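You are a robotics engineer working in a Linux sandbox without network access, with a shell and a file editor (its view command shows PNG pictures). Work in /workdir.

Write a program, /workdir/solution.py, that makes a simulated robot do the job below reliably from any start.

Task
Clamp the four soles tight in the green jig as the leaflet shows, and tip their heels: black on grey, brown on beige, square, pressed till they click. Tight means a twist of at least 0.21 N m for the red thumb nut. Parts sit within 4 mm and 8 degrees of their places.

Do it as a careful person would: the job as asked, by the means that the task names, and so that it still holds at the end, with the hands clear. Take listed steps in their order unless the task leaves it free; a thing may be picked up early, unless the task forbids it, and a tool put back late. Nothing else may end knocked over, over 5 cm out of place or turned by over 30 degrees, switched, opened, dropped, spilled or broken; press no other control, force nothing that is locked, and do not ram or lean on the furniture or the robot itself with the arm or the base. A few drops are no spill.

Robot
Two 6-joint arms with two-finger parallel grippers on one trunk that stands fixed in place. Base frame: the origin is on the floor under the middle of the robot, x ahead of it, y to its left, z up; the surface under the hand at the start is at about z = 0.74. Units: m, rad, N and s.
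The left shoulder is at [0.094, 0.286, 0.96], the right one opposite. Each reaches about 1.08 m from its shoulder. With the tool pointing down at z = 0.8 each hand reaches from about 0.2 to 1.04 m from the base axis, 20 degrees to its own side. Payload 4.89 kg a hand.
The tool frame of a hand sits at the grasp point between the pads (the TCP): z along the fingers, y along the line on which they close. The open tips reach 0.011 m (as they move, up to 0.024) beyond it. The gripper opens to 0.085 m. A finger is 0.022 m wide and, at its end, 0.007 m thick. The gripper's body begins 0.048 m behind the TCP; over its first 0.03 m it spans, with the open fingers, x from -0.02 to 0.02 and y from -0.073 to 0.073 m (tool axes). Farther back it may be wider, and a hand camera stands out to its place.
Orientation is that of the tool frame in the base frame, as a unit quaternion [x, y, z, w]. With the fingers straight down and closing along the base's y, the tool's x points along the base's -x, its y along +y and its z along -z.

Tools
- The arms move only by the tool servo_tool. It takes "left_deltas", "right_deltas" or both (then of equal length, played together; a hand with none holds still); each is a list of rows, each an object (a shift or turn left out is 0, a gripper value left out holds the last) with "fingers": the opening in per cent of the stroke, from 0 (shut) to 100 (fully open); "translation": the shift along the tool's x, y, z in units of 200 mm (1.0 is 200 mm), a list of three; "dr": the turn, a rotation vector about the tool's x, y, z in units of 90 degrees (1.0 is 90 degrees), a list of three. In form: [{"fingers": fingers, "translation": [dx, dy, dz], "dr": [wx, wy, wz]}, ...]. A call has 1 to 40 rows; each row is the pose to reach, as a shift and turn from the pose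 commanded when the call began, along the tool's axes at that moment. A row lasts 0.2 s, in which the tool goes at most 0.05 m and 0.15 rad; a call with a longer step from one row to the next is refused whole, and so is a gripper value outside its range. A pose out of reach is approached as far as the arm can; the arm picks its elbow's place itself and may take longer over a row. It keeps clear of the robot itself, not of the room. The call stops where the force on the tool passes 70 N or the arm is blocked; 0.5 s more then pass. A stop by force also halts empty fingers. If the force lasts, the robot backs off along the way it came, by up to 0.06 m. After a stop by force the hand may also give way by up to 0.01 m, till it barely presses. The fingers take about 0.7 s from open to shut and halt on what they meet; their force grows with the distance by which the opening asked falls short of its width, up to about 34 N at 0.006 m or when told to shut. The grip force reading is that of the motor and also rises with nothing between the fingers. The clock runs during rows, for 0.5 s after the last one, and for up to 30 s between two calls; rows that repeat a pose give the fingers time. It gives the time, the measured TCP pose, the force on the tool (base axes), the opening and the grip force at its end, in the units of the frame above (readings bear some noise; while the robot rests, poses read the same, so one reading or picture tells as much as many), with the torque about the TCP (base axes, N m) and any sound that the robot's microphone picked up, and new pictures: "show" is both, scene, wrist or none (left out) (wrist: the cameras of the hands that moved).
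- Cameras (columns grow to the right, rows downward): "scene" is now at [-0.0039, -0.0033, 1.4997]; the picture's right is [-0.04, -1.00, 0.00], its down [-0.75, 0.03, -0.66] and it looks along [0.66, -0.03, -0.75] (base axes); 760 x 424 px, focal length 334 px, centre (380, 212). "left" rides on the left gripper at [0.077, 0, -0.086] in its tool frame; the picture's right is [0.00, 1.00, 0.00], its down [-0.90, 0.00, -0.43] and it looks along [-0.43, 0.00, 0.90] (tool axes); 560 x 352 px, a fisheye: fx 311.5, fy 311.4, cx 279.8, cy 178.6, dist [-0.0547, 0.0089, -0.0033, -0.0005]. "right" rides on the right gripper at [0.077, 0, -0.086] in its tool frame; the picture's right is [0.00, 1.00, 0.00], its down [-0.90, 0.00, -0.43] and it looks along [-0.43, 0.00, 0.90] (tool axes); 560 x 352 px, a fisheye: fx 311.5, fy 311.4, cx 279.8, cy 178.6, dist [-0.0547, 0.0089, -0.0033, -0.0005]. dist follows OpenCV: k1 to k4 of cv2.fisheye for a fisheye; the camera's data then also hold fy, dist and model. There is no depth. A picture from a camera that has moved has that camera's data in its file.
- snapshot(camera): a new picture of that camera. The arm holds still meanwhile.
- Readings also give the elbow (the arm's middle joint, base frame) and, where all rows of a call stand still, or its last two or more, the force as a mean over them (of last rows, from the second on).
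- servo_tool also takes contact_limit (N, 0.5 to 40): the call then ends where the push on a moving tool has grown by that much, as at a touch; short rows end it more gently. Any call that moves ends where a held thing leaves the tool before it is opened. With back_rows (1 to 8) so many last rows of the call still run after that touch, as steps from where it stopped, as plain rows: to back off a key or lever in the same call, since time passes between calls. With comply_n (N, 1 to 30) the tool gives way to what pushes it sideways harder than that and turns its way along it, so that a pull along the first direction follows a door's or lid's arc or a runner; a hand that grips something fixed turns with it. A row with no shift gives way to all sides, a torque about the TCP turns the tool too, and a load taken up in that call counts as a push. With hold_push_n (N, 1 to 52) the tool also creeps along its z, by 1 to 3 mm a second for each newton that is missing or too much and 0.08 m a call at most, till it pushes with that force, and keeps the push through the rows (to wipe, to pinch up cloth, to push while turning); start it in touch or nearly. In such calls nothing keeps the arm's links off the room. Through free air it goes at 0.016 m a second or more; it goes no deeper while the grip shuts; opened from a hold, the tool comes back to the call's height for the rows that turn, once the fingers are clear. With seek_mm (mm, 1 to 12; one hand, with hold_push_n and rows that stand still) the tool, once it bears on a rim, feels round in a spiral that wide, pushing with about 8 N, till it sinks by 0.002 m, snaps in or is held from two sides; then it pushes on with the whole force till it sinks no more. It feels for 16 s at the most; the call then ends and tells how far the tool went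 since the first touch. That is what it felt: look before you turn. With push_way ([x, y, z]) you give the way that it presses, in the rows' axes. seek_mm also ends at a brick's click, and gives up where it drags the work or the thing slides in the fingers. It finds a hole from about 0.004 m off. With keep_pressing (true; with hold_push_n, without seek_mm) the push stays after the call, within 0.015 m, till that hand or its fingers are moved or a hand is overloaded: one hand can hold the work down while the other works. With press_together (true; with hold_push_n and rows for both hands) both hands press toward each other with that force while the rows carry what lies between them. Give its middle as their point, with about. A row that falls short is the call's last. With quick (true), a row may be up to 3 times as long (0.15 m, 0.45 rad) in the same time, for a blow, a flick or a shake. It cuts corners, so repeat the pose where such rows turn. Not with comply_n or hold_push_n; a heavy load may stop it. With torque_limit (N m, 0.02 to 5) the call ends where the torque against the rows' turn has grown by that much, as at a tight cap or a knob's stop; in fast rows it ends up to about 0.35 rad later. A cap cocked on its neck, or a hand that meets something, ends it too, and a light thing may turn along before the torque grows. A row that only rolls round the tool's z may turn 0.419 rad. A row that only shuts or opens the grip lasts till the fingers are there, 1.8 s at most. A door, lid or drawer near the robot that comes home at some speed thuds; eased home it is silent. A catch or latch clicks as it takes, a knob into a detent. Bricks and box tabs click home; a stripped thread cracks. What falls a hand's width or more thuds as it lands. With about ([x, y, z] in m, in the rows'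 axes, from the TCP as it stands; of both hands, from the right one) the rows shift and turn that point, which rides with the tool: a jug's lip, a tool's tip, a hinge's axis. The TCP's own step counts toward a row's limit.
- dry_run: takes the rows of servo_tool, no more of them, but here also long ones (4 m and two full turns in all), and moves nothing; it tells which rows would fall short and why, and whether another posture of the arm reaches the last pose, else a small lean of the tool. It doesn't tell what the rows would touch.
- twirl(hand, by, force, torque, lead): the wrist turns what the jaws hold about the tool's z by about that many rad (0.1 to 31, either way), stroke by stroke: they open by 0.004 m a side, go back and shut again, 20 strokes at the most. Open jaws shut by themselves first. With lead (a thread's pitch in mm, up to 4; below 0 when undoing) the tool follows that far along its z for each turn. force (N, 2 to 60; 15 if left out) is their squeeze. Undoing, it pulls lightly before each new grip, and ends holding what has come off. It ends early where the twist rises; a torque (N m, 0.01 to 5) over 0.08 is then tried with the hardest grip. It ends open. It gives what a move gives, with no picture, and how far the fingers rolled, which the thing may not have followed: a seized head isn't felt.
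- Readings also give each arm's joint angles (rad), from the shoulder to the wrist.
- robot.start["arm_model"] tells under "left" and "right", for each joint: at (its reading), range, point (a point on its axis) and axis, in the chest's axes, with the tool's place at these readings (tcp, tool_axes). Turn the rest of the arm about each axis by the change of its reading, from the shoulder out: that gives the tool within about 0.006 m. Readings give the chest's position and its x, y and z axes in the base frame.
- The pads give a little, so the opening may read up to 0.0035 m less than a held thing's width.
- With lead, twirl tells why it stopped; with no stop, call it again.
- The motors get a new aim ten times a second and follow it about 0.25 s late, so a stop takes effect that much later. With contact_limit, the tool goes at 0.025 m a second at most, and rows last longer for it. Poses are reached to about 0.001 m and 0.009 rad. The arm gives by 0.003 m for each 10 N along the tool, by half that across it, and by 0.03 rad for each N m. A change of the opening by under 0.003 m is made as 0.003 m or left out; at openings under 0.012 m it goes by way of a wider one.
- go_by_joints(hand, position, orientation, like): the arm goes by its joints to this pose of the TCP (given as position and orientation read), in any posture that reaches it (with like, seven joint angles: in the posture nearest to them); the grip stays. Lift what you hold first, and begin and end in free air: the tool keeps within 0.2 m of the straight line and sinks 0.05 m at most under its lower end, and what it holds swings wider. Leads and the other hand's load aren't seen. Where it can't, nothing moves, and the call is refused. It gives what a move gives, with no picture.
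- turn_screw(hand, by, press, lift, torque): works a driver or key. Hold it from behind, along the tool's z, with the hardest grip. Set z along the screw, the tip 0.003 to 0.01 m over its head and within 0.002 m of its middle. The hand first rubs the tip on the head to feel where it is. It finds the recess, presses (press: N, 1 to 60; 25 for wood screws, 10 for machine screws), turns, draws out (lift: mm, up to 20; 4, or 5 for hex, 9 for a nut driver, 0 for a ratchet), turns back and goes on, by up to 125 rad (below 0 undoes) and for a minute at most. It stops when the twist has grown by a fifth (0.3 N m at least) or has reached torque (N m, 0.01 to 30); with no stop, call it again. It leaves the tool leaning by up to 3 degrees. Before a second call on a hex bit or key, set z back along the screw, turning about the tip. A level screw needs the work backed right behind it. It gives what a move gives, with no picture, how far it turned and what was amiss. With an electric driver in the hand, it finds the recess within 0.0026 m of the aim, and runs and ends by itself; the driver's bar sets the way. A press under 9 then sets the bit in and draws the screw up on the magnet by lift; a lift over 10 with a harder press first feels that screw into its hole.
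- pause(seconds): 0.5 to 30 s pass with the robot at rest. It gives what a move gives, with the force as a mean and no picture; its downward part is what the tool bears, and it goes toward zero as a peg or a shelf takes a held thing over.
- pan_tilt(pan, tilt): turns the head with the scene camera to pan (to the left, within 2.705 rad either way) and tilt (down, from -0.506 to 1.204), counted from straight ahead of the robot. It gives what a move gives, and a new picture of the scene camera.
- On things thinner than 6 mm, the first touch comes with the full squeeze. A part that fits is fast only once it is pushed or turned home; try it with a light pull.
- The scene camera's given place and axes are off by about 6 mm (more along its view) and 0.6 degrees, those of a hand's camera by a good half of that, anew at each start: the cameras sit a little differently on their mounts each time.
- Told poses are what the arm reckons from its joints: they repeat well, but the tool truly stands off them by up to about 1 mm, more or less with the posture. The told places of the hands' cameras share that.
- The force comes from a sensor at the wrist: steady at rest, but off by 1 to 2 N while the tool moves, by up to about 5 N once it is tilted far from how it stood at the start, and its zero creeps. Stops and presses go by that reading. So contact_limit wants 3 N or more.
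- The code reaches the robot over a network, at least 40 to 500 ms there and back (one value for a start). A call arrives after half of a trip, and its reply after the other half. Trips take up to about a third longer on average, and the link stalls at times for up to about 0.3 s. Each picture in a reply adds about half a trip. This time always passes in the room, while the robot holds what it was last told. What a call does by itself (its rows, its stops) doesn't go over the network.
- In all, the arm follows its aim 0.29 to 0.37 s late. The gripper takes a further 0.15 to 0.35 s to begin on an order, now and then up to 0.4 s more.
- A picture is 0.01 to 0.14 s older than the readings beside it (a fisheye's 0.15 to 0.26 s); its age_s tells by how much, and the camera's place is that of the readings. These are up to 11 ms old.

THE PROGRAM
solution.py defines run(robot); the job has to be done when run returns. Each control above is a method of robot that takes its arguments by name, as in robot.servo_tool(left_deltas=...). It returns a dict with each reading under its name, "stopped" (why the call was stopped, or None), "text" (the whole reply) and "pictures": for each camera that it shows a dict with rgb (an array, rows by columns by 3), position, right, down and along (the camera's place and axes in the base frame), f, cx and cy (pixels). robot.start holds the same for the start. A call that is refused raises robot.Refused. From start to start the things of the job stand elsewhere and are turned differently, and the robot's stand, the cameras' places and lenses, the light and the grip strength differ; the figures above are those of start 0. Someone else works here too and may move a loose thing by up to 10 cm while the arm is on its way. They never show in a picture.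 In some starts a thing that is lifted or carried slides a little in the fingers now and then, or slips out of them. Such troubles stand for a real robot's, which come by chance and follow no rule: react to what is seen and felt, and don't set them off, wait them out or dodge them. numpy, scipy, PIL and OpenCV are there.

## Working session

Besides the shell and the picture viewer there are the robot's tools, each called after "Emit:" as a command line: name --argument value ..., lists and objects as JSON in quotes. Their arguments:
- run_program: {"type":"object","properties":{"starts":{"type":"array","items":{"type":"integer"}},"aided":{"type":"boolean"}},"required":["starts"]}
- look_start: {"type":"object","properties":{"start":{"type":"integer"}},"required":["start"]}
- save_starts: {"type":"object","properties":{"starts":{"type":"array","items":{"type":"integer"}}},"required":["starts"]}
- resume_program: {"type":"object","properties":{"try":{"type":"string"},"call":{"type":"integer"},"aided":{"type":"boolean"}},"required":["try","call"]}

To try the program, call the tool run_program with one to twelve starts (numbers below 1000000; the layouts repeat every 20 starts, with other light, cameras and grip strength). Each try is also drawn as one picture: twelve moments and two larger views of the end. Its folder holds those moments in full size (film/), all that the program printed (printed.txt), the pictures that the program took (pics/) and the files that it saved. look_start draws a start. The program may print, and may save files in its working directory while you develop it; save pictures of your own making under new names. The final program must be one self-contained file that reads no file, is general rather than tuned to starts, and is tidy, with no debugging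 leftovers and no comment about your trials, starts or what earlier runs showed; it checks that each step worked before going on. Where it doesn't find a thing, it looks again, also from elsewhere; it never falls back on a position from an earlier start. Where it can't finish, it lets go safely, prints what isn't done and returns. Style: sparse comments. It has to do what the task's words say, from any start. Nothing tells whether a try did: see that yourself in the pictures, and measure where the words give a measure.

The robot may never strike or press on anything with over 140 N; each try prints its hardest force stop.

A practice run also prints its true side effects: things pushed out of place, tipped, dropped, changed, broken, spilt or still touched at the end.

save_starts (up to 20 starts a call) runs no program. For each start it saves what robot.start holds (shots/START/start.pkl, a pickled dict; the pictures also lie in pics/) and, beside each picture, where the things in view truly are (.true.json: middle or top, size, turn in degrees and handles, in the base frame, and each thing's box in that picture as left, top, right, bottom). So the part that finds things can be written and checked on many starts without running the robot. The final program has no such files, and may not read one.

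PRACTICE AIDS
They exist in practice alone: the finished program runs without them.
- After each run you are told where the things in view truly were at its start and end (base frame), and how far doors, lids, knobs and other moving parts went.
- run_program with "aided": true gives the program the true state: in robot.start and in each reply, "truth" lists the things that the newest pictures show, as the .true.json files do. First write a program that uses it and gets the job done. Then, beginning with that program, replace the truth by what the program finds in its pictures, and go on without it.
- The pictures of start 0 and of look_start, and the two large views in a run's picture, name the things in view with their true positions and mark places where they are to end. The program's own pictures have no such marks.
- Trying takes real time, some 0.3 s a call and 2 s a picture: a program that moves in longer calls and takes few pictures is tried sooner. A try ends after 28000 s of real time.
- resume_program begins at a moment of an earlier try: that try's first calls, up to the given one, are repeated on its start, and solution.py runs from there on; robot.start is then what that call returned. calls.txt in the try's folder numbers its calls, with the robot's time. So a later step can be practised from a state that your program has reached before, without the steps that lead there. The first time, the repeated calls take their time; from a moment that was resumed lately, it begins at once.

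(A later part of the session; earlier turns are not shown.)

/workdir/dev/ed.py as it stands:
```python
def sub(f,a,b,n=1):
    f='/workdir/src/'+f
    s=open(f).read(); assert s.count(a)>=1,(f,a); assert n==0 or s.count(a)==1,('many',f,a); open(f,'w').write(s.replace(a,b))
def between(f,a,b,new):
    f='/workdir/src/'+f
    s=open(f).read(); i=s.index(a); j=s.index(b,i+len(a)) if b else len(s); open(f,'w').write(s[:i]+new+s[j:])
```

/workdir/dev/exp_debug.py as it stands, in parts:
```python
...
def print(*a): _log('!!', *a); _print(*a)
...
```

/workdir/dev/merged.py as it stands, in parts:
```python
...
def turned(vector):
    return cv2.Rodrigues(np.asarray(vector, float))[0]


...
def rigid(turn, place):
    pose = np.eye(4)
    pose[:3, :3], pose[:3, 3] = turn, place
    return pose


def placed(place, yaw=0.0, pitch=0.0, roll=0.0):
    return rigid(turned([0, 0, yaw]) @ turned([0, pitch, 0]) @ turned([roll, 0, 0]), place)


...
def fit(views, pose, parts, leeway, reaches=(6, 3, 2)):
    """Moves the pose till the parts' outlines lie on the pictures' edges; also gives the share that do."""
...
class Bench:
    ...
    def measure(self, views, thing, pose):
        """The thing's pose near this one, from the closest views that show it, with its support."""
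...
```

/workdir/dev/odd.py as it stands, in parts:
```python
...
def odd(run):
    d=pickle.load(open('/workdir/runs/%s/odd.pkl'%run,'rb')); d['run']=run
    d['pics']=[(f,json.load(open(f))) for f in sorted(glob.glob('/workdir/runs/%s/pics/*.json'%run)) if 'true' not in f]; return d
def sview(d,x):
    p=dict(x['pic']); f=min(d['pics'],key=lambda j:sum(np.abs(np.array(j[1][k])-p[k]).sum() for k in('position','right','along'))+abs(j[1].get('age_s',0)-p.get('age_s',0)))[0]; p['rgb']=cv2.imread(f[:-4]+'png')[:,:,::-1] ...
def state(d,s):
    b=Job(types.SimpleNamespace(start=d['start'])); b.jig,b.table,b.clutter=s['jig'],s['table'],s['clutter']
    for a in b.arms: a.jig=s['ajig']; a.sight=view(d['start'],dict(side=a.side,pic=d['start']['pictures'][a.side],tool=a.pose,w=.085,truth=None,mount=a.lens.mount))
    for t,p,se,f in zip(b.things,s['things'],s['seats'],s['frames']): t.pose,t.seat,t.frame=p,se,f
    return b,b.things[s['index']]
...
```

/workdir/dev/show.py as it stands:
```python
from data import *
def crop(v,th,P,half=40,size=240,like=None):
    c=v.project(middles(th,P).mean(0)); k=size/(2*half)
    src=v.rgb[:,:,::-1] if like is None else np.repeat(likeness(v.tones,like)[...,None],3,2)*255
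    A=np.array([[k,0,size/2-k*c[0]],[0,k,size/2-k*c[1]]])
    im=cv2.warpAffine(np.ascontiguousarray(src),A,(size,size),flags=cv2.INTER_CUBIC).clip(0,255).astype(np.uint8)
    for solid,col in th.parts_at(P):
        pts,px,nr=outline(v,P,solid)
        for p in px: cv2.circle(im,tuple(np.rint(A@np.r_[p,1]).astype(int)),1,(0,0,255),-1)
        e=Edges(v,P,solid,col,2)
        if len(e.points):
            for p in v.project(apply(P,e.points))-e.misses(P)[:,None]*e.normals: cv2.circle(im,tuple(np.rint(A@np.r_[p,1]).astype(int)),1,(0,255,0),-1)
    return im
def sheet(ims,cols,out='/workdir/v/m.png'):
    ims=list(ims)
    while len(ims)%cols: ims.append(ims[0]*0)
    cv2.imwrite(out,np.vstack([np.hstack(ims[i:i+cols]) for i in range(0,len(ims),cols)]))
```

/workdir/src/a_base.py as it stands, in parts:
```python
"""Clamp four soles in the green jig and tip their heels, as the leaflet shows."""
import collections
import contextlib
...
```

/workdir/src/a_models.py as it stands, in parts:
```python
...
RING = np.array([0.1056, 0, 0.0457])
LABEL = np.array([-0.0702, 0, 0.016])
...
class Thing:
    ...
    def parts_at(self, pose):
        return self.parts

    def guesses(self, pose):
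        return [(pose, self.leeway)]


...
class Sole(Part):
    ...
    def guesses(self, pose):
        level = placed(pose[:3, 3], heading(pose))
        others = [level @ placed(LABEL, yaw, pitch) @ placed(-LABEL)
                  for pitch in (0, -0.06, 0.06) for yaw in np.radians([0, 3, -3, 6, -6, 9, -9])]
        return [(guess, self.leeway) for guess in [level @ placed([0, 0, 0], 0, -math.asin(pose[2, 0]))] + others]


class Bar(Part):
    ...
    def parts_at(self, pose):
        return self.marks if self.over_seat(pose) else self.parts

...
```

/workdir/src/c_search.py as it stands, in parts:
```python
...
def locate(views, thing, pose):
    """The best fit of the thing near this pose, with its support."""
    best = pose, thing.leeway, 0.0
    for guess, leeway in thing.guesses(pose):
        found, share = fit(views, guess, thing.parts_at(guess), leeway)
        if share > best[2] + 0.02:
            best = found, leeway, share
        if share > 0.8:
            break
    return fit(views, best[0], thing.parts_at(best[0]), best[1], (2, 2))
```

```bash
cd /workdir; cat dev/exp_debug.py dev/exp_ch.py dev/exp_slip.py dev/exp_stop.py; cat dev/build.sh dev/lg.sh dev/odd.py
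```

```text
# ---- debug wrapper (development only)
import time as _time, pickle as _pickle
np.set_printoptions(precision=4, suppress=True, linewidth=200)
_S = dict(n=0, t=0, truth={}, shots=[], seeks=[], cpu=_time.process_time())
_HOVER = False
_print = print
_LOG = open('log.txt', 'w')
def _log(*a): _print('[%d %.0fs]' % (_S['n'], _S['t']), *a, file=_LOG, flush=True)
def print(*a): _log('!!', *a); _print(*a)
class _Robot:
    def __init__(s, r): s.r = r; s.start = r.start; s.Refused = r.Refused
    def __getattr__(s, name):
        def call(**k):
            _S['n'] += 1
            r = getattr(s.r, name)(**k); _S['t'] = r.get('t', _S['t'])
            extra = [l for l in r['text'].split('\n') if not l.startswith(('left_', 'right_', 'chest', 'head', 't:')) and 'pics/' not in l and 'picture' not in l and 'joints allow' not in l]
            opts = {a: b for a, b in k.items() if 'deltas' not in a and a not in ('show', 'push_way')}
            side = k.get('hand') or ('left' if 'left_deltas' in k else 'right')
            if extra or opts and name != 'pan_tilt' and list(opts) != ['contact_limit']:
                _log('   ', name, opts, side, np.array(r[side + '_position']), 'F', r[side + '_contact_force'], 'w', r[side + '_gripper_width'], '|'.join(e.split('; the commanded')[0].replace('the force on the tool changed by as much as was asked', 'touch') for e in extra)[:230])
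            return r
        return call
def _truth(thing, truth, pose):
    key = {'clamp bar': 'clamp bar', 'red nut': 'red thumb', 'tip holder': 'tip holder', 'leaflet': 'leaflet', 'black tip': 'black peg', 'brown tip': 'brown peg'}.get(thing.name, thing.name[:-5])
    ts = [t for t in truth or [] if key in t['name']]
    if not ts: return ''
    t = min(ts, key=lambda t: np.linalg.norm(t['centre'] - pose[:3, 3]))
    P = placed(t['centre'], np.radians(t['yaw']))
    if isinstance(thing, Sole): P = P @ placed([0, .0012 if 'left' in thing.name else -.0012, -.023], np.pi)
    if isinstance(thing, Small): P = shifted(P, pose[:3, 2] * (.006 if isinstance(thing, Tip) else .0033))
    per = {Sole: 360, Bar: 180, Tip: 90}.get(type(thing), .001)
    return 'TRUE err %s yaw %.1f tilt %s' % (np.round((pose - P)[:3, 3] * 1000, 1), wrapped(np.degrees(heading(pose)) - np.degrees(heading(P)), per), t['tilt'])
def _off(thing, pose, frame):
    if thing.seat is None or frame is None: return ''
    o = inverse(frame @ thing.seat) @ pose
    return 'seat %s %.1f' % (np.round(o[:3, 3] * 1000, 1), wrapped(np.degrees(heading(o)), 360 / len(thing.turns))) if np.linalg.norm(o[:3, 3]) < .03 else ''
def _wrap(cls, name, before=None, after=None):
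    old = getattr(cls, name)
    def new(self, *a, **k):
        if before: before(self, *a, **k)
        r = old(self, *a, **k)
        if after: after(self, r, *a, **k)
        return r
    setattr(cls, name, new)
def _pic(self, v):
    v.truth = self.reply.get('truth'); v.side = self.side
    v.shot = dict(side=self.side, pic={k: x for k, x in self.reply['pictures'][self.side].items() if k != 'rgb'}, tool=self.pose, w=self.opening, truth=v.truth, mount=self.lens.mount, call=_S['n'])
_wrap(Arm, 'picture', after=_pic)
def _state(self): return dict(jig=self.jig, ajig=self.jig, table=self.table, clutter=self.clutter, things=[t.pose for t in self.things], seats=[getattr(t, 'seat', None) for t in self.things], frames=[t.frame for t in self.things])
def _measured(self, r, views, thing, prior):
    import sys
    if sys._getframe(2).f_code.co_name != 'inspect': return
    arm = [a for a in self.arms if a.side == views[0].side][0]
    _log('  saw', thing.name, 'q%.2f' % r[1], r[0][:3, 3], 'yaw %.0f tilt %.1f' % (np.degrees(heading(r[0])), np.degrees(tilt(r[0]))), 'moved %.1f' % (1000 * np.linalg.norm(r[0][:3, 3] - thing.place)), _off(thing, r[0], arm.jig), _truth(thing, views[-1].truth, r[0]))
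    _S['shots'].append(dict(name=thing.name, index=self.things.index(thing), prior=thing.pose, pose=r[0], q=r[1], views=[v.shot for v in views], **_state(self)))
_wrap(Bench, 'measure', after=_measured)
_wrap(Bench, 'survey', after=lambda self, r: _pickle.dump(dict(clutter=self.clutter, table=self.table, jig=self.jig, things=[(t.name, t.pose) for t in self.things]), open('map%d.pkl' % self.rounds, 'wb')))
_wrap(Bench, 'survey', after=lambda self, r: _log('SURVEY jig', self.jig[:2, 3], [(t.name, None if t.pose is None else np.round(t.place, 3).tolist()) for t in self.things]))
def _searched(self, r, thing, plan):
    import sys
    if sys._getframe(2).f_code.co_name == 'seek':
        _S['seeks'].append(dict(name=thing.name, index=self.things.index(thing), at=plan.low + .3, far=[v.shot for v in plan.views], **_state(self)))
_wrap(Bench, 'search', after=_searched)
_wrap(Arm, 'grip', after=lambda self, r, o: _log('    shut on', self.opening, self.pose[:3, 3]) if o == 0 and self.opening < .0155 and __import__('sys')._getframe(2).f_code.co_name == 'take' else None)
_wrap(Bench, 'seek', before=lambda self, arm, t: _log('SEEK', t.name, t.place), after=lambda self, r, arm, t: _log('  found', t.place, 'tilt %.0f' % np.degrees(tilt(t.pose))))
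for _n in ('put', 'put_aside', 'tighten', 'press'):
    _wrap(Job, _n, before=lambda self, p, n=_n: _log(n.upper(), p.name, p.place, 'cpu %.0f' % (_time.process_time() - _S['cpu'])))
_wrap(Job, 'take', before=lambda self, arm, p, m: _log('  take', arm.side, m.grasp.tool[:3, 3], np.round(tool_angles(m.grasp.tool), 2), m.opening, '' if m.grasp.square else 'ROUGH', '->', m.release[:3, 3], np.round(tool_angles(m.release), 2), m.parting, m.seating),
      after=lambda self, r, arm, p, m: _log('  held w', arm.opening, 'off', np.round((arm.pose - m.grasp.tool)[:3, 3] * 1000, 1)))
def _hover(self, r, arm, g):
    t = ''
    if 'truth' in self.robot.start and _HOVER:
        arm.servo([{}], show='both'); t = _truth(arm.load, arm.reply['truth'], arm.pose @ arm.hold)
    _log('  hover off', np.round((arm.pose - g)[:3, 3] * 1000, 1), 'w', arm.opening, t)
_wrap(Job, 'carry', after=_hover)
_run = run
def run(robot):
    try: _run(_Robot(robot))
    finally:
        _log('END cpu %.0f' % (_time.process_time() - _S['cpu']))
        _pickle.dump(dict(start={k: v for k, v in robot.start.items()}, shots=_S['shots'], seeks=_S['seeks']), open('odd.pkl', 'wb'))
_wrap(Planner, 'drag', after=lambda self, r: _log('  DRAG', self.part.name, r[0].side, r[1][:3, 3], np.round(tool_angles(r[1]), 2), r[2]))

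_CHANCE = dict(Sole=.3, Bar=3, Nut=0, Tip=0); _HIGH = 1

_SLIPS = dict(left=None)
_carry = Job.carry
def _slippy(self, arm, goal):
    part = arm.load
    if _SLIPS['left'] is None:
        _SLIPS['rng'] = np.random.default_rng(int(abs(self.robot.start['left_position'][0]) * 1e4 + self.robot.start['pictures']['left']['f'] * 100))
        _SLIPS['left'] = [p for p in self.parts for k in range(3) if _SLIPS['rng'].random() < _CHANCE[type(p).__name__] - k]
    if part not in _SLIPS['left'] or not part.over_seat(goal @ arm.hold): return _carry(self, arm, goal)
    _SLIPS['left'].remove(part)
    follow = arm.follow
    def cut(corners, **k):
        if k.get("step") != .02: return follow(corners, **k)
        del arm.follow
        path = [arm.here()] + list(corners)
        run = np.r_[0, np.cumsum([np.linalg.norm((b - a)[:3]) + 1e-9 for a, b in zip(path, path[1:])])]
        weight = (np.array(path)[:, 2] - min(p[2] for p in path) + .004) ** _HIGH
        at = run[_SLIPS['rng'].choice(len(run), p=weight / weight.sum())]
        get = lambda s: np.array([np.interp(s, run, col) for col in np.array(path).T])
        follow([c for c, r in zip(path[1:], run[1:]) if r < at] + [get(at)], step=.02, rest=0)
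        _log('INJECT', part.name, (arm.pose @ arm.hold)[:3, 3])
        follow([get(min(at + .02, run[-1]))], step=.007, opening=min(.085, part.width + (.045 if isinstance(part, Sole) else .012)))
        arm.shift(.015 * UP); arm.grip(0)
        return False
    arm.follow = cut
    return _carry(self, arm, goal)
Job.carry = _slippy

_steps = Job.steps
def _short(self):
    for s in _steps(self):
        if s[1][0] == self.tighten or s[1][0] == self.put and isinstance(s[1][1], Nut): return
        yield s
Job.steps = _short
#!/bin/bash
cd /workdir; cat src/*.py > solution.py; for f in "$@"; do cat dev/$f >> solution.py; done; python3 -m py_compile solution.py
#!/bin/bash
# usage: lg.sh run_dir [grep pattern]
grep -v "SURVEY\|nowhere to be seen" /workdir/runs/$1/log.txt | sed -e "s,stops so far: [0-9]*\, the hardest at [0-9]* N|\?,," -e 's/servo_tool //; s/stopped in row [0-9]* ([a-z]* hand): //; s/the [a-z]* tool went since the first touch/went/; s/it sank and bears again, or is held from two sides/sank/; s/hold_push_n/push/; s/contact_limit/cl/' -e 's/  */ /g; s/\[ /[/g; s/ \]/]/g' | grep -- "${2:-.}" | cut -c1-${3:-190}
from svl import *
def odd(run):
    d=pickle.load(open('/workdir/runs/%s/odd.pkl'%run,'rb')); d['run']=run
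    d['pics']=[(f,json.load(open(f))) for f in sorted(glob.glob('/workdir/runs/%s/pics/*.json'%run)) if 'true' not in f]; return d
def sview(d,x):
    p=dict(x['pic']); f=min(d['pics'],key=lambda j:sum(np.abs(np.array(j[1][k])-p[k]).sum() for k in('position','right','along'))+abs(j[1].get('age_s',0)-p.get('age_s',0)))[0]; p['rgb']=cv2.imread(f[:-4]+'png')[:,:,::-1].copy(); return view(d['start'],dict(x,pic=p))
def state(d,s):
    b=Job(types.SimpleNamespace(start=d['start'])); b.jig,b.table,b.clutter=s['jig'],s['table'],s['clutter']
    for a in b.arms: a.jig=s['ajig']; a.sight=view(d['start'],dict(side=a.side,pic=d['start']['pictures'][a.side],tool=a.pose,w=.085,truth=None,mount=a.lens.mount))
    for t,p,se,f in zip(b.things,s['things'],s['seats'],s['frames']): t.pose,t.seat,t.frame=p,se,f
    return b,b.things[s['index']]
def show(specs,half=None):
    ims=[]
    for run,call in specs:
        d=odd(run); s=min(d['shots'],key=lambda s:abs(s['views'][-1]['call']-call)); b,th=state(d,s); h=half or (45 if isinstance(th,Small) else 220)
        for x in s['views']:
            v=sview(d,x); ims+=[crop(v,th,s['pose'],h,330)]
    sheet(ims,4)
if __name__=='__main__': show([(a.split(':')[0],int(a.split(':')[1])) for a in sys.argv[1:]])
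```

```bash
cd /workdir; cat dev/svl.py; ls dev; ls runs | grep 034; dev/lg.sh 034_start521 "saw\|INJECT\|!!\|DRAG\|SEEK\|found" 170 | head -50
```

```text
from sv import *
def loaded(n):
    S=Sv(files([n])[0]); J=S.job(); R=pickle.load(open('/workdir/dev/sv_%d.pkl'%n,'rb'))
    for a,m,j in zip(J.arms,R['mounts'],R['ajig']):
        a.lens.mount=m; a.jig=j; J.tour(a,0); J.tour(a,0)
    J.jig,J.table,J.clutter=R['jig'],R['table'],R['clutter']
    for t,p in zip(J.things,R['things']): t.pose=p; t.frame=J.jig
    return S,J
if __name__=='__main__':
    S,J=loaded(414); print(J.table)
    ims=[]
    for p in [t.place for t in J.tips[:2]]+[x[0][:3,3] for x in S.truths(J.tips[0])]:
        vs=sorted([v for v in S.views if v.shows(p[None])[0]>.5],key=lambda v:np.linalg.norm(v.eye-p))[:4]
        print(p,len(vs)); row=[raw(v,p) for v in vs]; ims+=row+[row[0]*0]*(4-len(row))
    sheet(ims,4)
    plan=Plan(S.views,J.table.min(0)-.04,J.table.max(0)+.04,.002)
    for pose,score in plan.matches(J.tips[0].marks,[0],J.tips[0].levels,.2):
        Q,q=J.measure(S.views,J.tips[0],pose); print(pose[:3,3],'%.2f %.2f'%(score,q),Q[:3,3],tilt(Q))
base0.py
build.sh
cal.py
calib.pkl
cam0.py
col0.py
crops.py
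data.py
dmont.py
drop_poses.pkl
drops.py
ed.py
ev1.py
ev2.py
ev3.py
ev4.py
exp_build.py
exp_ch.py
exp_data.py
exp_debug.py
exp_drop.py
exp_hand.py
exp_nut.py
exp_pts.py
exp_slip.py
exp_stop.py
exp_survey.py
exp_tip.py
lg.sh
lib.py
meas.py
merged.py
mont.py
odd.py
off.json
rs.py
rsb.py
show.py
sv.py
sv_400.pkl
sv_401.pkl
sv_402.pkl
sv_403.pkl
sv_404.pkl
sv_405.pkl
sv_406.pkl
sv_407.pkl
sv_408.pkl
sv_409.pkl
sv_410.pkl
sv_411.pkl
sv_412.pkl
sv_413.pkl
sv_414.pkl
sv_415.pkl
sv_416.pkl
sv_417.pkl
sv_418.pkl
sv_419.pkl
svl.py
t.py
t_cand.py
t_ik.py
t_like.py
t_sil.py
t_tab.py
t_tone.py
tdrop.py
tleaf.py
tplan.py
tsurv.py
034_start521
034_start525
034_start526
034_start531
034_start532
034_start533
[25 139s] saw black tip q0.79 [0.6936 0.0025 0.7662] yaw -5 tilt 0.0 moved 1.3 TRUE err [-0.4 0.5 0.2] yaw -0.0 tilt 0
[37 185s] saw black tip q0.75 [0.6123 -0.0662 0.7662] yaw 38 tilt 0.0 moved 0.4 TRUE err [0.3 -0.2 0.2] yaw -0.4 tilt 0
[52 229s] saw brown tip q0.88 [0.7713 0.0656 0.7542] yaw 2 tilt 0.0 moved 0.6 TRUE err [0.3 0.6 0.2] yaw -0.4 tilt 0
[67 273s] saw left grey sole q0.98 [0.6239 0.3621 0.7398] yaw -1 tilt 0.4 moved 0.2 TRUE err [-0.1 0.3 -0.2] yaw 0.3 tilt 0
[73 286s] SEEK left grey sole [0.6246 0.3641 0.7734]
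[77 301s] found [0.7227 0.3416 0.7396] tilt 1
[77 301s] !! Trying to put the left grey sole in its place: the left grey sole slipped out.
[79 309s] saw left grey sole q0.98 [0.7226 0.3417 0.7398] yaw -8 tilt 0.3 moved 0.2 TRUE err [0.8 -0.1 -0.2] yaw 0.5 tilt 0
[94 342s] saw left grey sole q0.98 [0.6185 0.2431 0.7521] yaw 0 tilt 0.1 moved 0.5 seat [0.2 0.4 0.1] 0.1 TRUE err [0.5 0.3 0.1] yaw 0.2 tilt 0
[97 355s] saw right grey sole q0.99 [0.611 -0.1595 0.74] yaw -1 tilt 0.1 moved 0.3 TRUE err [0. -0.7 -0.] yaw -0.5 tilt 0
[106 380s] INJECT right grey sole [0.5905 0.148 0.7834]
[110 386s] SEEK right grey sole [0.6103 0.1479 0.7985]
[114 400s] found [0.5856 0.1463 0.7556] tilt 1
[114 400s] !! Trying to put the right grey sole in its place: the right grey sole slipped out.
[117 416s] saw left grey sole q0.98 [0.6186 0.2431 0.7518] yaw 0 tilt 0.2 moved 0.3 seat [0.3 0.4 -0.2] 0.1 TRUE err [0.6 0.3 -0.2] yaw 0.2 tilt 0
[119 422s] saw right grey sole q0.98 [0.5855 0.1466 0.7555] yaw 3 tilt 1.5 moved 0.3 TRUE err [-0.4 0.4 0.5] yaw 0.4 tilt 2
[134 455s] saw right grey sole q0.99 [0.6193 0.1478 0.7518] yaw 0 tilt 0.3 moved 0.3 seat [0.8 0.1 -0.2] -0.0 TRUE err [0.3 -0.4 -0.2] yaw 0.1 tilt 0
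[136 463s] saw left beige sole q0.98 [0.5846 0.4989 0.7399] yaw -17 tilt 0.2 moved 0.4 TRUE err [-0. 0. -0.1] yaw 0.3 tilt 0
[141 478s] INJECT left beige sole [0.4986 0.32 0.7835]
[145 485s] SEEK left beige sole [0.4983 0.3003 0.7987]
[149 499s] found [0.4989 0.3121 0.7451] tilt 1
[149 499s] !! Trying to put the left beige sole in its place: the left beige sole slipped out.
[151 507s] saw left grey sole q0.92 [0.6192 0.2421 0.7519] yaw 0 tilt 0.3 moved 1.2 seat [0.9 -0.6 -0.1] 0.2 TRUE err [0.2 0.3 -0.1] yaw 0.3 tilt 0
[153 514s] saw right grey sole q0.92 [0.6195 0.1477 0.7521] yaw 0 tilt 0.3 moved 0.4 seat [1. -0. 0.1] -0.0 TRUE err [0.5 -0.5 0.1] yaw 0.1 tilt 0
[155 521s] saw left beige sole q0.75 [0.4992 0.312 0.745] yaw 8 tilt 0.4 moved 0.3 TRUE err [0.1 1.2 0.] yaw 2.8 tilt 18
[155 521s] DRAG left beige sole left [0.5182 0.3165 0.7853] [0. 0. 0.] [0.0067 0.0251 0.]
[163 546s] saw left beige sole q0.55 [0.4984 0.3245 0.7444] yaw 1 tilt 0.5 moved 14.7 TRUE err [-0.7 13.7 -0.6] yaw -3.8 tilt 18
[165 554s] saw left beige sole q0.51 [0.4987 0.3247 0.7439] yaw 1 tilt 0.0 moved 14.4 TRUE err [-0.4 13.9 -1.1] yaw -3.8 tilt 18
[165 554s] SEEK left beige sole [0.5059 0.3371 0.745]
[168 568s] found [0.4989 0.3119 0.745] tilt 0
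[170 578s] saw left beige sole q0.64 [0.4993 0.3116 0.7437] yaw 8 tilt 1.7 moved 1.4 TRUE err [0.2 0.8 -1.3] yaw 3.0 tilt 18
[170 578s] SEEK left beige sole [0.4989 0.3119 0.745]
[173 594s] found [0.3614 0.3091 0.7376] tilt 6
[175 608s] saw left beige sole q0.36 [0.3597 0.3078 0.7412] yaw 176 tilt 1.0 moved 4.2 TRUE err [-139.4 -3.1 -3.8] yaw 171.1 tilt 18
[175 608s] SEEK left beige sole [0.3614 0.3091 0.7376]
[178 625s] !! Trying to put the left beige sole in its place: the left beige sole is gone.
[220 837s] saw left beige sole q0.86 [0.4992 0.312 0.744] yaw 8 tilt 1.0 moved 1.1 TRUE err [0.1 1.2 -1.] yaw 3.1 tilt 18
[220 837s] DRAG left beige sole left [0.5179 0.3165 0.7846] [0. 0. 0.] [0.0067 0.0251 0.]
[230 862s] saw left beige sole q0.56 [0.4991 0.3244 0.7435] yaw 1 tilt 0.3 moved 14.5 TRUE err [-0. 13.6 -1.5] yaw -3.8 tilt 17
[232 869s] saw left beige sole q0.50 [0.4988 0.3246 0.7438] yaw 1 tilt 0.1 moved 14.4 TRUE err [-0.3 13.8 -1.2] yaw -3.7 tilt 17
[232 869s] SEEK left beige sole [0.5059 0.3371 0.744]
[235 884s] found [0.4991 0.312 0.7447] tilt 0
[237 894s] saw left beige sole q0.61 [0.499 0.3123 0.7443] yaw 8 tilt 1.6 moved 0.5 TRUE err [-0.2 1.5 -0.7] yaw 2.8 tilt 17
[237 894s] SEEK left beige sole [0.4991 0.312 0.7447]
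[240 910s] !! Trying to put the left beige sole in its place: the left beige sole is gone.
[261 1011s] saw left beige sole q0.57 [0.8304 -0.1601 0.7375] yaw -103 tilt 9.2 moved 1.0 TRUE err [331.3 -470.9 -7.5] yaw -107.8 tilt 17
[263 1019s] saw left beige sole q0.56 [0.8308 -0.1604 0.7365] yaw -103 tilt 8.7 moved 0.6 TRUE err [331.7 -471.2 -8.5] yaw -108.1 tilt 17
[263 1019s] SEEK left beige sole [0.8303 -0.1607 0.7367]
[266 1033s] !! Trying to put the left beige sole in its place: the left beige sole is gone.
[289 1146s] saw left beige sole q0.88 [0.4992 0.3124 0.7442] yaw 8 tilt 1.0 moved 0.5 TRUE err [0.1 1.6 -0.8] yaw 3.2 tilt 17
```

```bash
cd /workdir; dev/lg.sh 034_start532 "." 170 | grep -v "hover off" | sed -n 1,60p
```

```text
[22 96s] PUT_ASIDE black tip [0.8092 0.0712 0.7657] cpu 57
[25 141s] saw black tip q0.77 [0.8091 0.071 0.7662] yaw -7 tilt 0.0 moved 0.6 TRUE err [0.1 0. 0.2] yaw -0.1 tilt 0
[25 141s] take left [0.8091 0.071 0.7851] [-0.12 0. 0.] 0.028 -> [0.4575 -0. 0.7731] [0. 0. 0.] 0.028 False
[31 153s] held w 0.018 off [-0.1 -0.2 0.1]
[36 170s] {'cl': 3} left [0.4571 0.0002 0.7733] F [0.0, -0.6, 0.4] w 0.018 touch
[38 174s] PUT_ASIDE black tip [0.7392 0.1612 0.766] cpu 59
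[41 183s] saw black tip q0.80 [0.739 0.1611 0.7662] yaw 4 tilt 0.0 moved 0.3 TRUE err [0. 0.1 0.2] yaw 0.3 tilt 0
[41 183s] take left [0.739 0.1611 0.7851] [0.07 0. 0.] 0.028 -> [0.4575 0.1 0.7731] [0. 0. 0.] 0.028 False
[47 194s] held w 0.0184 off [-0. 0.4 0.6]
[51 206s] {'cl': 3} left [0.458 0.1005 0.7736] F [-0.2, -0.3, 0.7] w 0.018 touch
[53 209s] PUT_ASIDE brown tip [0.6689 -0.002 0.7664] cpu 60
[56 224s] saw brown tip q0.88 [0.669 -0.0019 0.7662] yaw -23 tilt 0.0 moved 0.2 TRUE err [-0. 0.1 0.2] yaw -0.7 tilt 0
[56 224s] take right [0.669 -0.0019 0.7851] [-0.4 0. 0.] 0.028 -> [0.4575 -0.1 0.7731] [0. 0. 0.] 0.028 False
[63 237s] held w 0.018 off [0.1 0.1 0.3]
[65 244s] {} right [0.4771 -0.0796 0.7896] F [0.5, -0.1, 0.4] w 0.0 the held thing left the tool
[66 245s] SEEK brown tip [0.4771 -0.0794 0.7704]
[70 259s] found [0.4931 -0.0794 0.7488] tilt 56
[70 259s] !! Trying to move the brown tip aside: the brown tip slipped out.
[70 259s] PUT left grey sole [0.719 0.4115 0.7395] cpu 64
[73 275s] saw left grey sole q0.99 [0.7189 0.4117 0.7396] yaw 2 tilt 0.3 moved 0.3 TRUE err [0.8 -0.1 -0.4] yaw -0.5 tilt 0
[73 275s] take left [0.7478 0.4141 0.7664] [0.03 0. 0.] 0.078 -> [0.748 0.2939 0.7786] [0. -0.01 -0.] 0.06 True
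[81 290s] held w 0.0376 off [-0.6 0. 1.9]
[83 294s] INJECT left grey sole [0.7178 0.3393 0.778]
[87 301s] SEEK left grey sole [0.7181 0.3197 0.7932]
[91 315s] found [0.7162 0.3518 0.7511] tilt 2
[91 315s] !! Trying to put the left grey sole in its place: the left grey sole slipped out.
[91 315s] PUT left grey sole [0.7162 0.3518 0.7511] cpu 67
[93 324s] saw left grey sole q0.83 [0.7161 0.3516 0.7509] yaw 10 tilt 2.6 moved 0.3 TRUE err [-1.1 1.8 -0.1] yaw 3.4 tilt 21
[93 324s] take left [0.7446 0.3585 0.7762] [0.18 0. -0.] 0.078 -> [0.7471 0.2939 0.7786] [0. 0.05 0.] 0.06 True
[97 333s] {} left [0.7455 0.3573 0.7895] F [2.1, -2.7, 3.7] w 0.0184 the force on the tool passed its limit at 70 N (the readings are from after the stop)
[98 334s] {} left [0.7453 0.3583 0.7858] F [0.1, -0.2, -0.2] w 0.0 
[98 334s] shut on 0.0 [0.7453 0.3583 0.7858]
[99 336s] {} left [0.7453 0.3583 0.7859] F [0.0, -0.2, 0.1] w 0.0785 
[99 336s] !! Trying to put the left grey sole in its place: the left grey sole wasn't caught.
[99 336s] PUT left grey sole [0.7161 0.3516 0.7509] cpu 68
[100 338s] {} left [0.7451 0.3582 0.811] F [-0.2, -0.1, -0.5] w 0.0785 
[101 342s] {} left [0.7355 0.3548 0.9212] F [-0.6, -0.1, -0.6] w 0.0851 
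[102 346s] {} left [0.7353 0.3548 0.9211] F [-0.4, -0.1, -0.5] w 0.0851 
[102 346s] saw left grey sole q0.58 [0.7134 0.3611 0.7449] yaw 12 tilt 2.4 moved 11.6 TRUE err [1.2 -9.7 -1.1] yaw 5.7 tilt 3
[103 350s] {} left [0.7354 0.3548 0.9212] F [0.3, 0.0, 0.3] w 0.0851 
[104 354s] {} left [0.7353 0.3548 0.9211] F [0.3, -0.1, -0.2] w 0.0851 
[104 354s] saw left grey sole q0.58 [0.713 0.3609 0.7458] yaw 12 tilt 2.7 moved 11.1 TRUE err [0.9 -9.9 -0.2] yaw 5.8 tilt 3
[104 354s] SEEK left grey sole [0.7161 0.3516 0.7509]
[105 358s] {} left [0.6551 0.3722 0.9106] F [0.6, -0.4, -0.6] w 0.0851 
[106 363s] {} left [0.6949 0.3719 0.9098] F [-0.3, -0.2, 0.0] w 0.0851 
[107 369s] {} left [0.6945 0.3723 0.9105] F [-0.3, -0.2, -0.5] w 0.0851 
[107 369s] found [0.7114 0.3712 0.7455] tilt 2
[108 375s] {} left [0.731 0.3731 0.9156] F [0.1, 0.1, -0.5] w 0.0851 
[109 379s] {} left [0.7311 0.3731 0.9156] F [0.0, -0.2, -0.4] w 0.0851 
[109 379s] saw left grey sole q0.97 [0.7114 0.3708 0.7455] yaw 6 tilt 2.0 moved 0.4 TRUE err [-0.8 -0. -0.5] yaw 0.2 tilt 3
[109 379s] take left [0.7403 0.3756 0.7711] [0.11 0. -0.] 0.078 -> [0.7473 0.2939 0.7786] [0. 0.03 -0.] 0.06 True
[110 384s] {} left [0.7406 0.3755 0.7954] F [0.1, -0.3, 0.1] w 0.0785 
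[111 385s] {} left [0.7405 0.3757 0.7954] F [0.0, -0.1, 0.3] w 0.0785 
[112 389s] {'cl': 5} left [0.7407 0.3757 0.7703] F [0.0, -0.3, 0.3] w 0.0785 
[113 390s] {} left [0.7409 0.3755 0.7715] F [-0.4, -0.4, -0.6] w 0.0785 
[114 392s] {} left [0.7399 0.3755 0.7742] F [-2.6, -1.0, 7.4] w 0.038 
[114 392s] held w 0.038 off [-0.4 -0.1 3.1]
[115 394s] {} left [0.7397 0.3755 0.804] F [0.7, -0.3, -1.1] w 0.0367 
[116 398s] {} left [0.7475 0.2937 0.8007] F [0.4, 0.0, -0.8] w 0.0364 
[117 399s] {} left [0.7466 0.2939 0.8008] F [0.0, -0.6, -0.8] w 0.0364 
```

```bash
cd /workdir; dev/lg.sh 034_start521 "." 170 | sed -n '/^\[155/,/^\[163/p'; sed -n 1,60p dev/sv.py | grep -n "def \|import" ; grep -n "def crop" -A12 dev/*.py | head -30
```

```text
[155 521s] saw left beige sole q0.75 [0.4992 0.312 0.745] yaw 8 tilt 0.4 moved 0.3 TRUE err [0.1 1.2 0.] yaw 2.8 tilt 18
[155 521s] DRAG left beige sole left [0.5182 0.3165 0.7853] [0. 0. 0.] [0.0067 0.0251 0.]
[158 533s] {'cl': 3} left [0.5187 0.3169 0.7849] F [-0.2, 0.2, -0.1] w 0.0 touch
[161 539s] PUT left beige sole [0.5059 0.3371 0.745] cpu 81
[163 546s] saw left beige sole q0.55 [0.4984 0.3245 0.7444] yaw 1 tilt 0.5 moved 14.7 TRUE err [-0.7 13.7 -0.6] yaw -3.8 tilt 18
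1:import sys,pickle,glob,types,time,copy; sys.path.insert(0,'/workdir/dev')
2:from show import *
3:from drops import view,raw
6:    def __init__(s,f):
12:    def truths(s,th):
24:    def job(s):
27:        def tour(arm,stops):
33:def files(ns=None):
36:def report(S,J):
46:def one(f):
52:    import multiprocessing as mp
dev/show.py:2:def crop(v,th,P,half=40,size=240,like=None):
dev/show.py-3-    c=v.project(middles(th,P).mean(0)); k=size/(2*half)
dev/show.py-4-    src=v.rgb[:,:,::-1] if like is None else np.repeat(likeness(v.tones,like)[...,None],3,2)*255
dev/show.py-5-    A=np.array([[k,0,size/2-k*c[0]],[0,k,size/2-k*c[1]]])
dev/show.py-6-    im=cv2.warpAffine(np.ascontiguousarray(src),A,(size,size),flags=cv2.INTER_CUBIC).clip(0,255).astype(np.uint8)
dev/show.py-7-    for solid,col in th.parts_at(P):
dev/show.py-8-        pts,px,nr=outline(v,P,solid)
dev/show.py-9-        for p in px: cv2.circle(im,tuple(np.rint(A@np.r_[p,1]).astype(int)),1,(0,0,255),-1)
dev/show.py-10-        e=Edges(v,P,solid,col,2)
dev/show.py-11-        if len(e.points):
dev/show.py-12-            for p in v.project(apply(P,e.points))-e.misses(P)[:,None]*e.normals: cv2.circle(im,tuple(np.rint(A@np.r_[p,1]).astype(int)),1,(0,255,0),-1)
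dev/show.py-13-    return im
dev/show.py-14-def sheet(ims,cols,out='/workdir/v/m.png'):
```

```bash
cd /workdir/dev; cat > t.py <<'EOF'
import sys; sys.path.insert(0,'/workdir/dev')
from ed import *
sub('a_models.py' if False else 'a_base.py','import collections','import collections')
EOF
grep -n "def guesses" -B2 -A3 ../src/a_models.py | head -20; cat ed.py; cat > troll.py <<'EOF'
from odd import *
import time
for run,calls in (('034_start521',[155,163,170,220,237,289]),('034_start532',[93,102,109])):
    d=odd(run)
    for call in calls:
        s=min(d['shots'],key=lambda s:abs(s['views'][-1]['call']-call)); b,th=state(d,s)
        vs=[sview(d,x) for x in s['views']]
        t=time.time(); P,q=b.measure(vs,th,s['prior'])
        tr=[x for x in s['views'][-1]['truth'] if th.name[:-5] in x['name']]
        a=Rotation.from_matrix(P[:3,:3]).as_euler('ZYX',degrees=True)
        print(run,call,'q %.2f->%.2f'%(s['q'],q),P[:3,3].round(4),a.round(1),[(x['centre'],x['yaw'],x['tilt']) for x in tr],'%.1fs'%(time.time()-t))
EOF
export OMP_NUM_THREADS=1 OPENBLAS_NUM_THREADS=1; head -5 show.py; head -12 lib.py
```

```text
47-        return self.parts
48-
49:    def guesses(self, pose):
50-        return [(pose, self.leeway)]
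51-
52-
--
118-        self.marks = [(np.array(rim), colour), label]
119-
120:    def guesses(self, pose):
121-        level = placed(pose[:3, 3], heading(pose))
122-        others = [level @ placed(LABEL, yaw, pitch) @ placed(-LABEL)
123-                  for pitch in (0, -0.06, 0.06) for yaw in np.radians([0, 3, -3, 6, -6, 9, -9])]
--
141-        return self.marks if self.over_seat(pose) else self.parts
142-
143:    def guesses(self, pose):
144-        if self.over_seat(pose):
145-            return [(pose, (0.0, *self.leeway[1:]))]
146-        return [(pose @ placed([x, 0, 0]), self.leeway) for x in (0, 0.005, -0.005, 0.01, -0.01, 0.015, -0.015)]
def sub(f,a,b,n=1):
    f='/workdir/src/'+f
    s=open(f).read(); assert s.count(a)>=1,(f,a); assert n==0 or s.count(a)==1,('many',f,a); open(f,'w').write(s.replace(a,b))
def between(f,a,b,new):
    f='/workdir/src/'+f
    s=open(f).read(); i=s.index(a); j=s.index(b,i+len(a)) if b else len(s); open(f,'w').write(s[:i]+new+s[j:])
from data import *
def crop(v,th,P,half=40,size=240,like=None):
    c=v.project(middles(th,P).mean(0)); k=size/(2*half)
    src=v.rgb[:,:,::-1] if like is None else np.repeat(likeness(v.tones,like)[...,None],3,2)*255
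    A=np.array([[k,0,size/2-k*c[0]],[0,k,size/2-k*c[1]]])
import glob,sys,types
def load():
    src=''.join(open(f).read() for f in sorted(glob.glob('/workdir/src/*.py')))
    open('/workdir/dev/merged.py','w').write(src)
    sys.path.insert(0,'/workdir/dev')
    import merged; return merged
```

```bash
cd /workdir/dev; cat > t.py <<'EOF'
import sys; sys.path.insert(0,'/workdir/dev')
from ed import *
sub('a_models.py','''    def guesses(self, pose):
        return [(pose, self.leeway)]


class Part''','''    def guesses(self, pose):
        return [(pose, self.leeway)]

    def stages(self):
        """Ways to guess from the best fit so far, each with the support that makes it needless."""
        return [(self.guesses, 0.8)]


class Part''')
sub('a_models.py','''        return [(guess, self.leeway) for guess in [level @ placed([0, 0, 0], 0, -math.asin(pose[2, 0]))] + others]
''','''        kept = pose if abs(pose[2, 1]) > 0.1 else level @ placed([0, 0, 0], 0, -math.asin(pose[2, 0]))
        return [(guess, self.leeway) for guess in [kept] + others]

    def rolled(self, pose):
        line = (RING - LABEL) / np.linalg.norm(RING - LABEL)
        return [(pose @ rigid(turned((roll - math.asin(pose[2, 1])) * line), LABEL) @ placed(-LABEL), self.leeway)
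                for roll in (0, 0.18, -0.18, 0.3, -0.3, 0.42, -0.42, 0.55, -0.55)]

    def stages(self):
        return 2 * super().stages() + [(self.rolled, 0.94)]
''')
between('c_search.py','    for guess, leeway in thing.guesses(pose):','    return fit(views, best[0]','''    for guesses, enough in thing.stages():
        for guess, leeway in guesses(best[0]):
            if best[2] > enough:
                break
            found, share = fit(views, guess, thing.parts_at(guess), leeway)
            if share > best[2] + 0.02:
                best = found, leeway, share
''')
EOF
python3 t.py; export OMP_NUM_THREADS=1 OPENBLAS_NUM_THREADS=1; python3 troll.py
```

```text
034_start521 155 q 0.75->0.91 [0.5  0.3  0.75] [  5.1  -0.9 -17. ] [([0.499, 0.312, 0.768], -175.0, 18)] 1.8s
034_start521 163 q 0.55->0.57 [0.5  0.32 0.74] [ -0.4  -1.4 -10.2] [([0.499, 0.312, 0.768], -175.0, 18)] 1.2s
034_start521 170 q 0.64->0.92 [0.5  0.3  0.75] [  4.8  -1.8 -16.9] [([0.499, 0.312, 0.768], -175.0, 18)] 1.3s
034_start521 220 q 0.86->0.95 [0.5  0.31 0.75] [  6.3  -0.5 -10.2] [([0.499, 0.312, 0.768], -175.0, 18)] 0.1s
034_start521 237 q 0.61->0.93 [0.5  0.3  0.75] [  4.9  -1.8 -16.9] [([0.499, 0.312, 0.768], -175.0, 17)] 1.6s
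034_start521 289 q 0.88->0.96 [0.5  0.31 0.75] [  6.4  -0.5 -10.2] [([0.499, 0.312, 0.768], -175.0, 17)] 0.2s
034_start532 93 q 0.83->0.94 [0.72 0.35 0.75] [  8.6   2.8 -10.4] [([0.717, 0.351, 0.774], -173.0, 21)] 0.1s
034_start532 102 q 0.58->0.58 [0.71 0.36 0.74] [11.7  2.4 -0.1] [([0.712, 0.372, 0.769], -174.0, 3)] 1.3s
034_start532 109 q 0.97->0.97 [0.71 0.37 0.75] [ 6.2  2.  -0.1] [([0.712, 0.372, 0.769], -174.0, 3)] 0.1s
```

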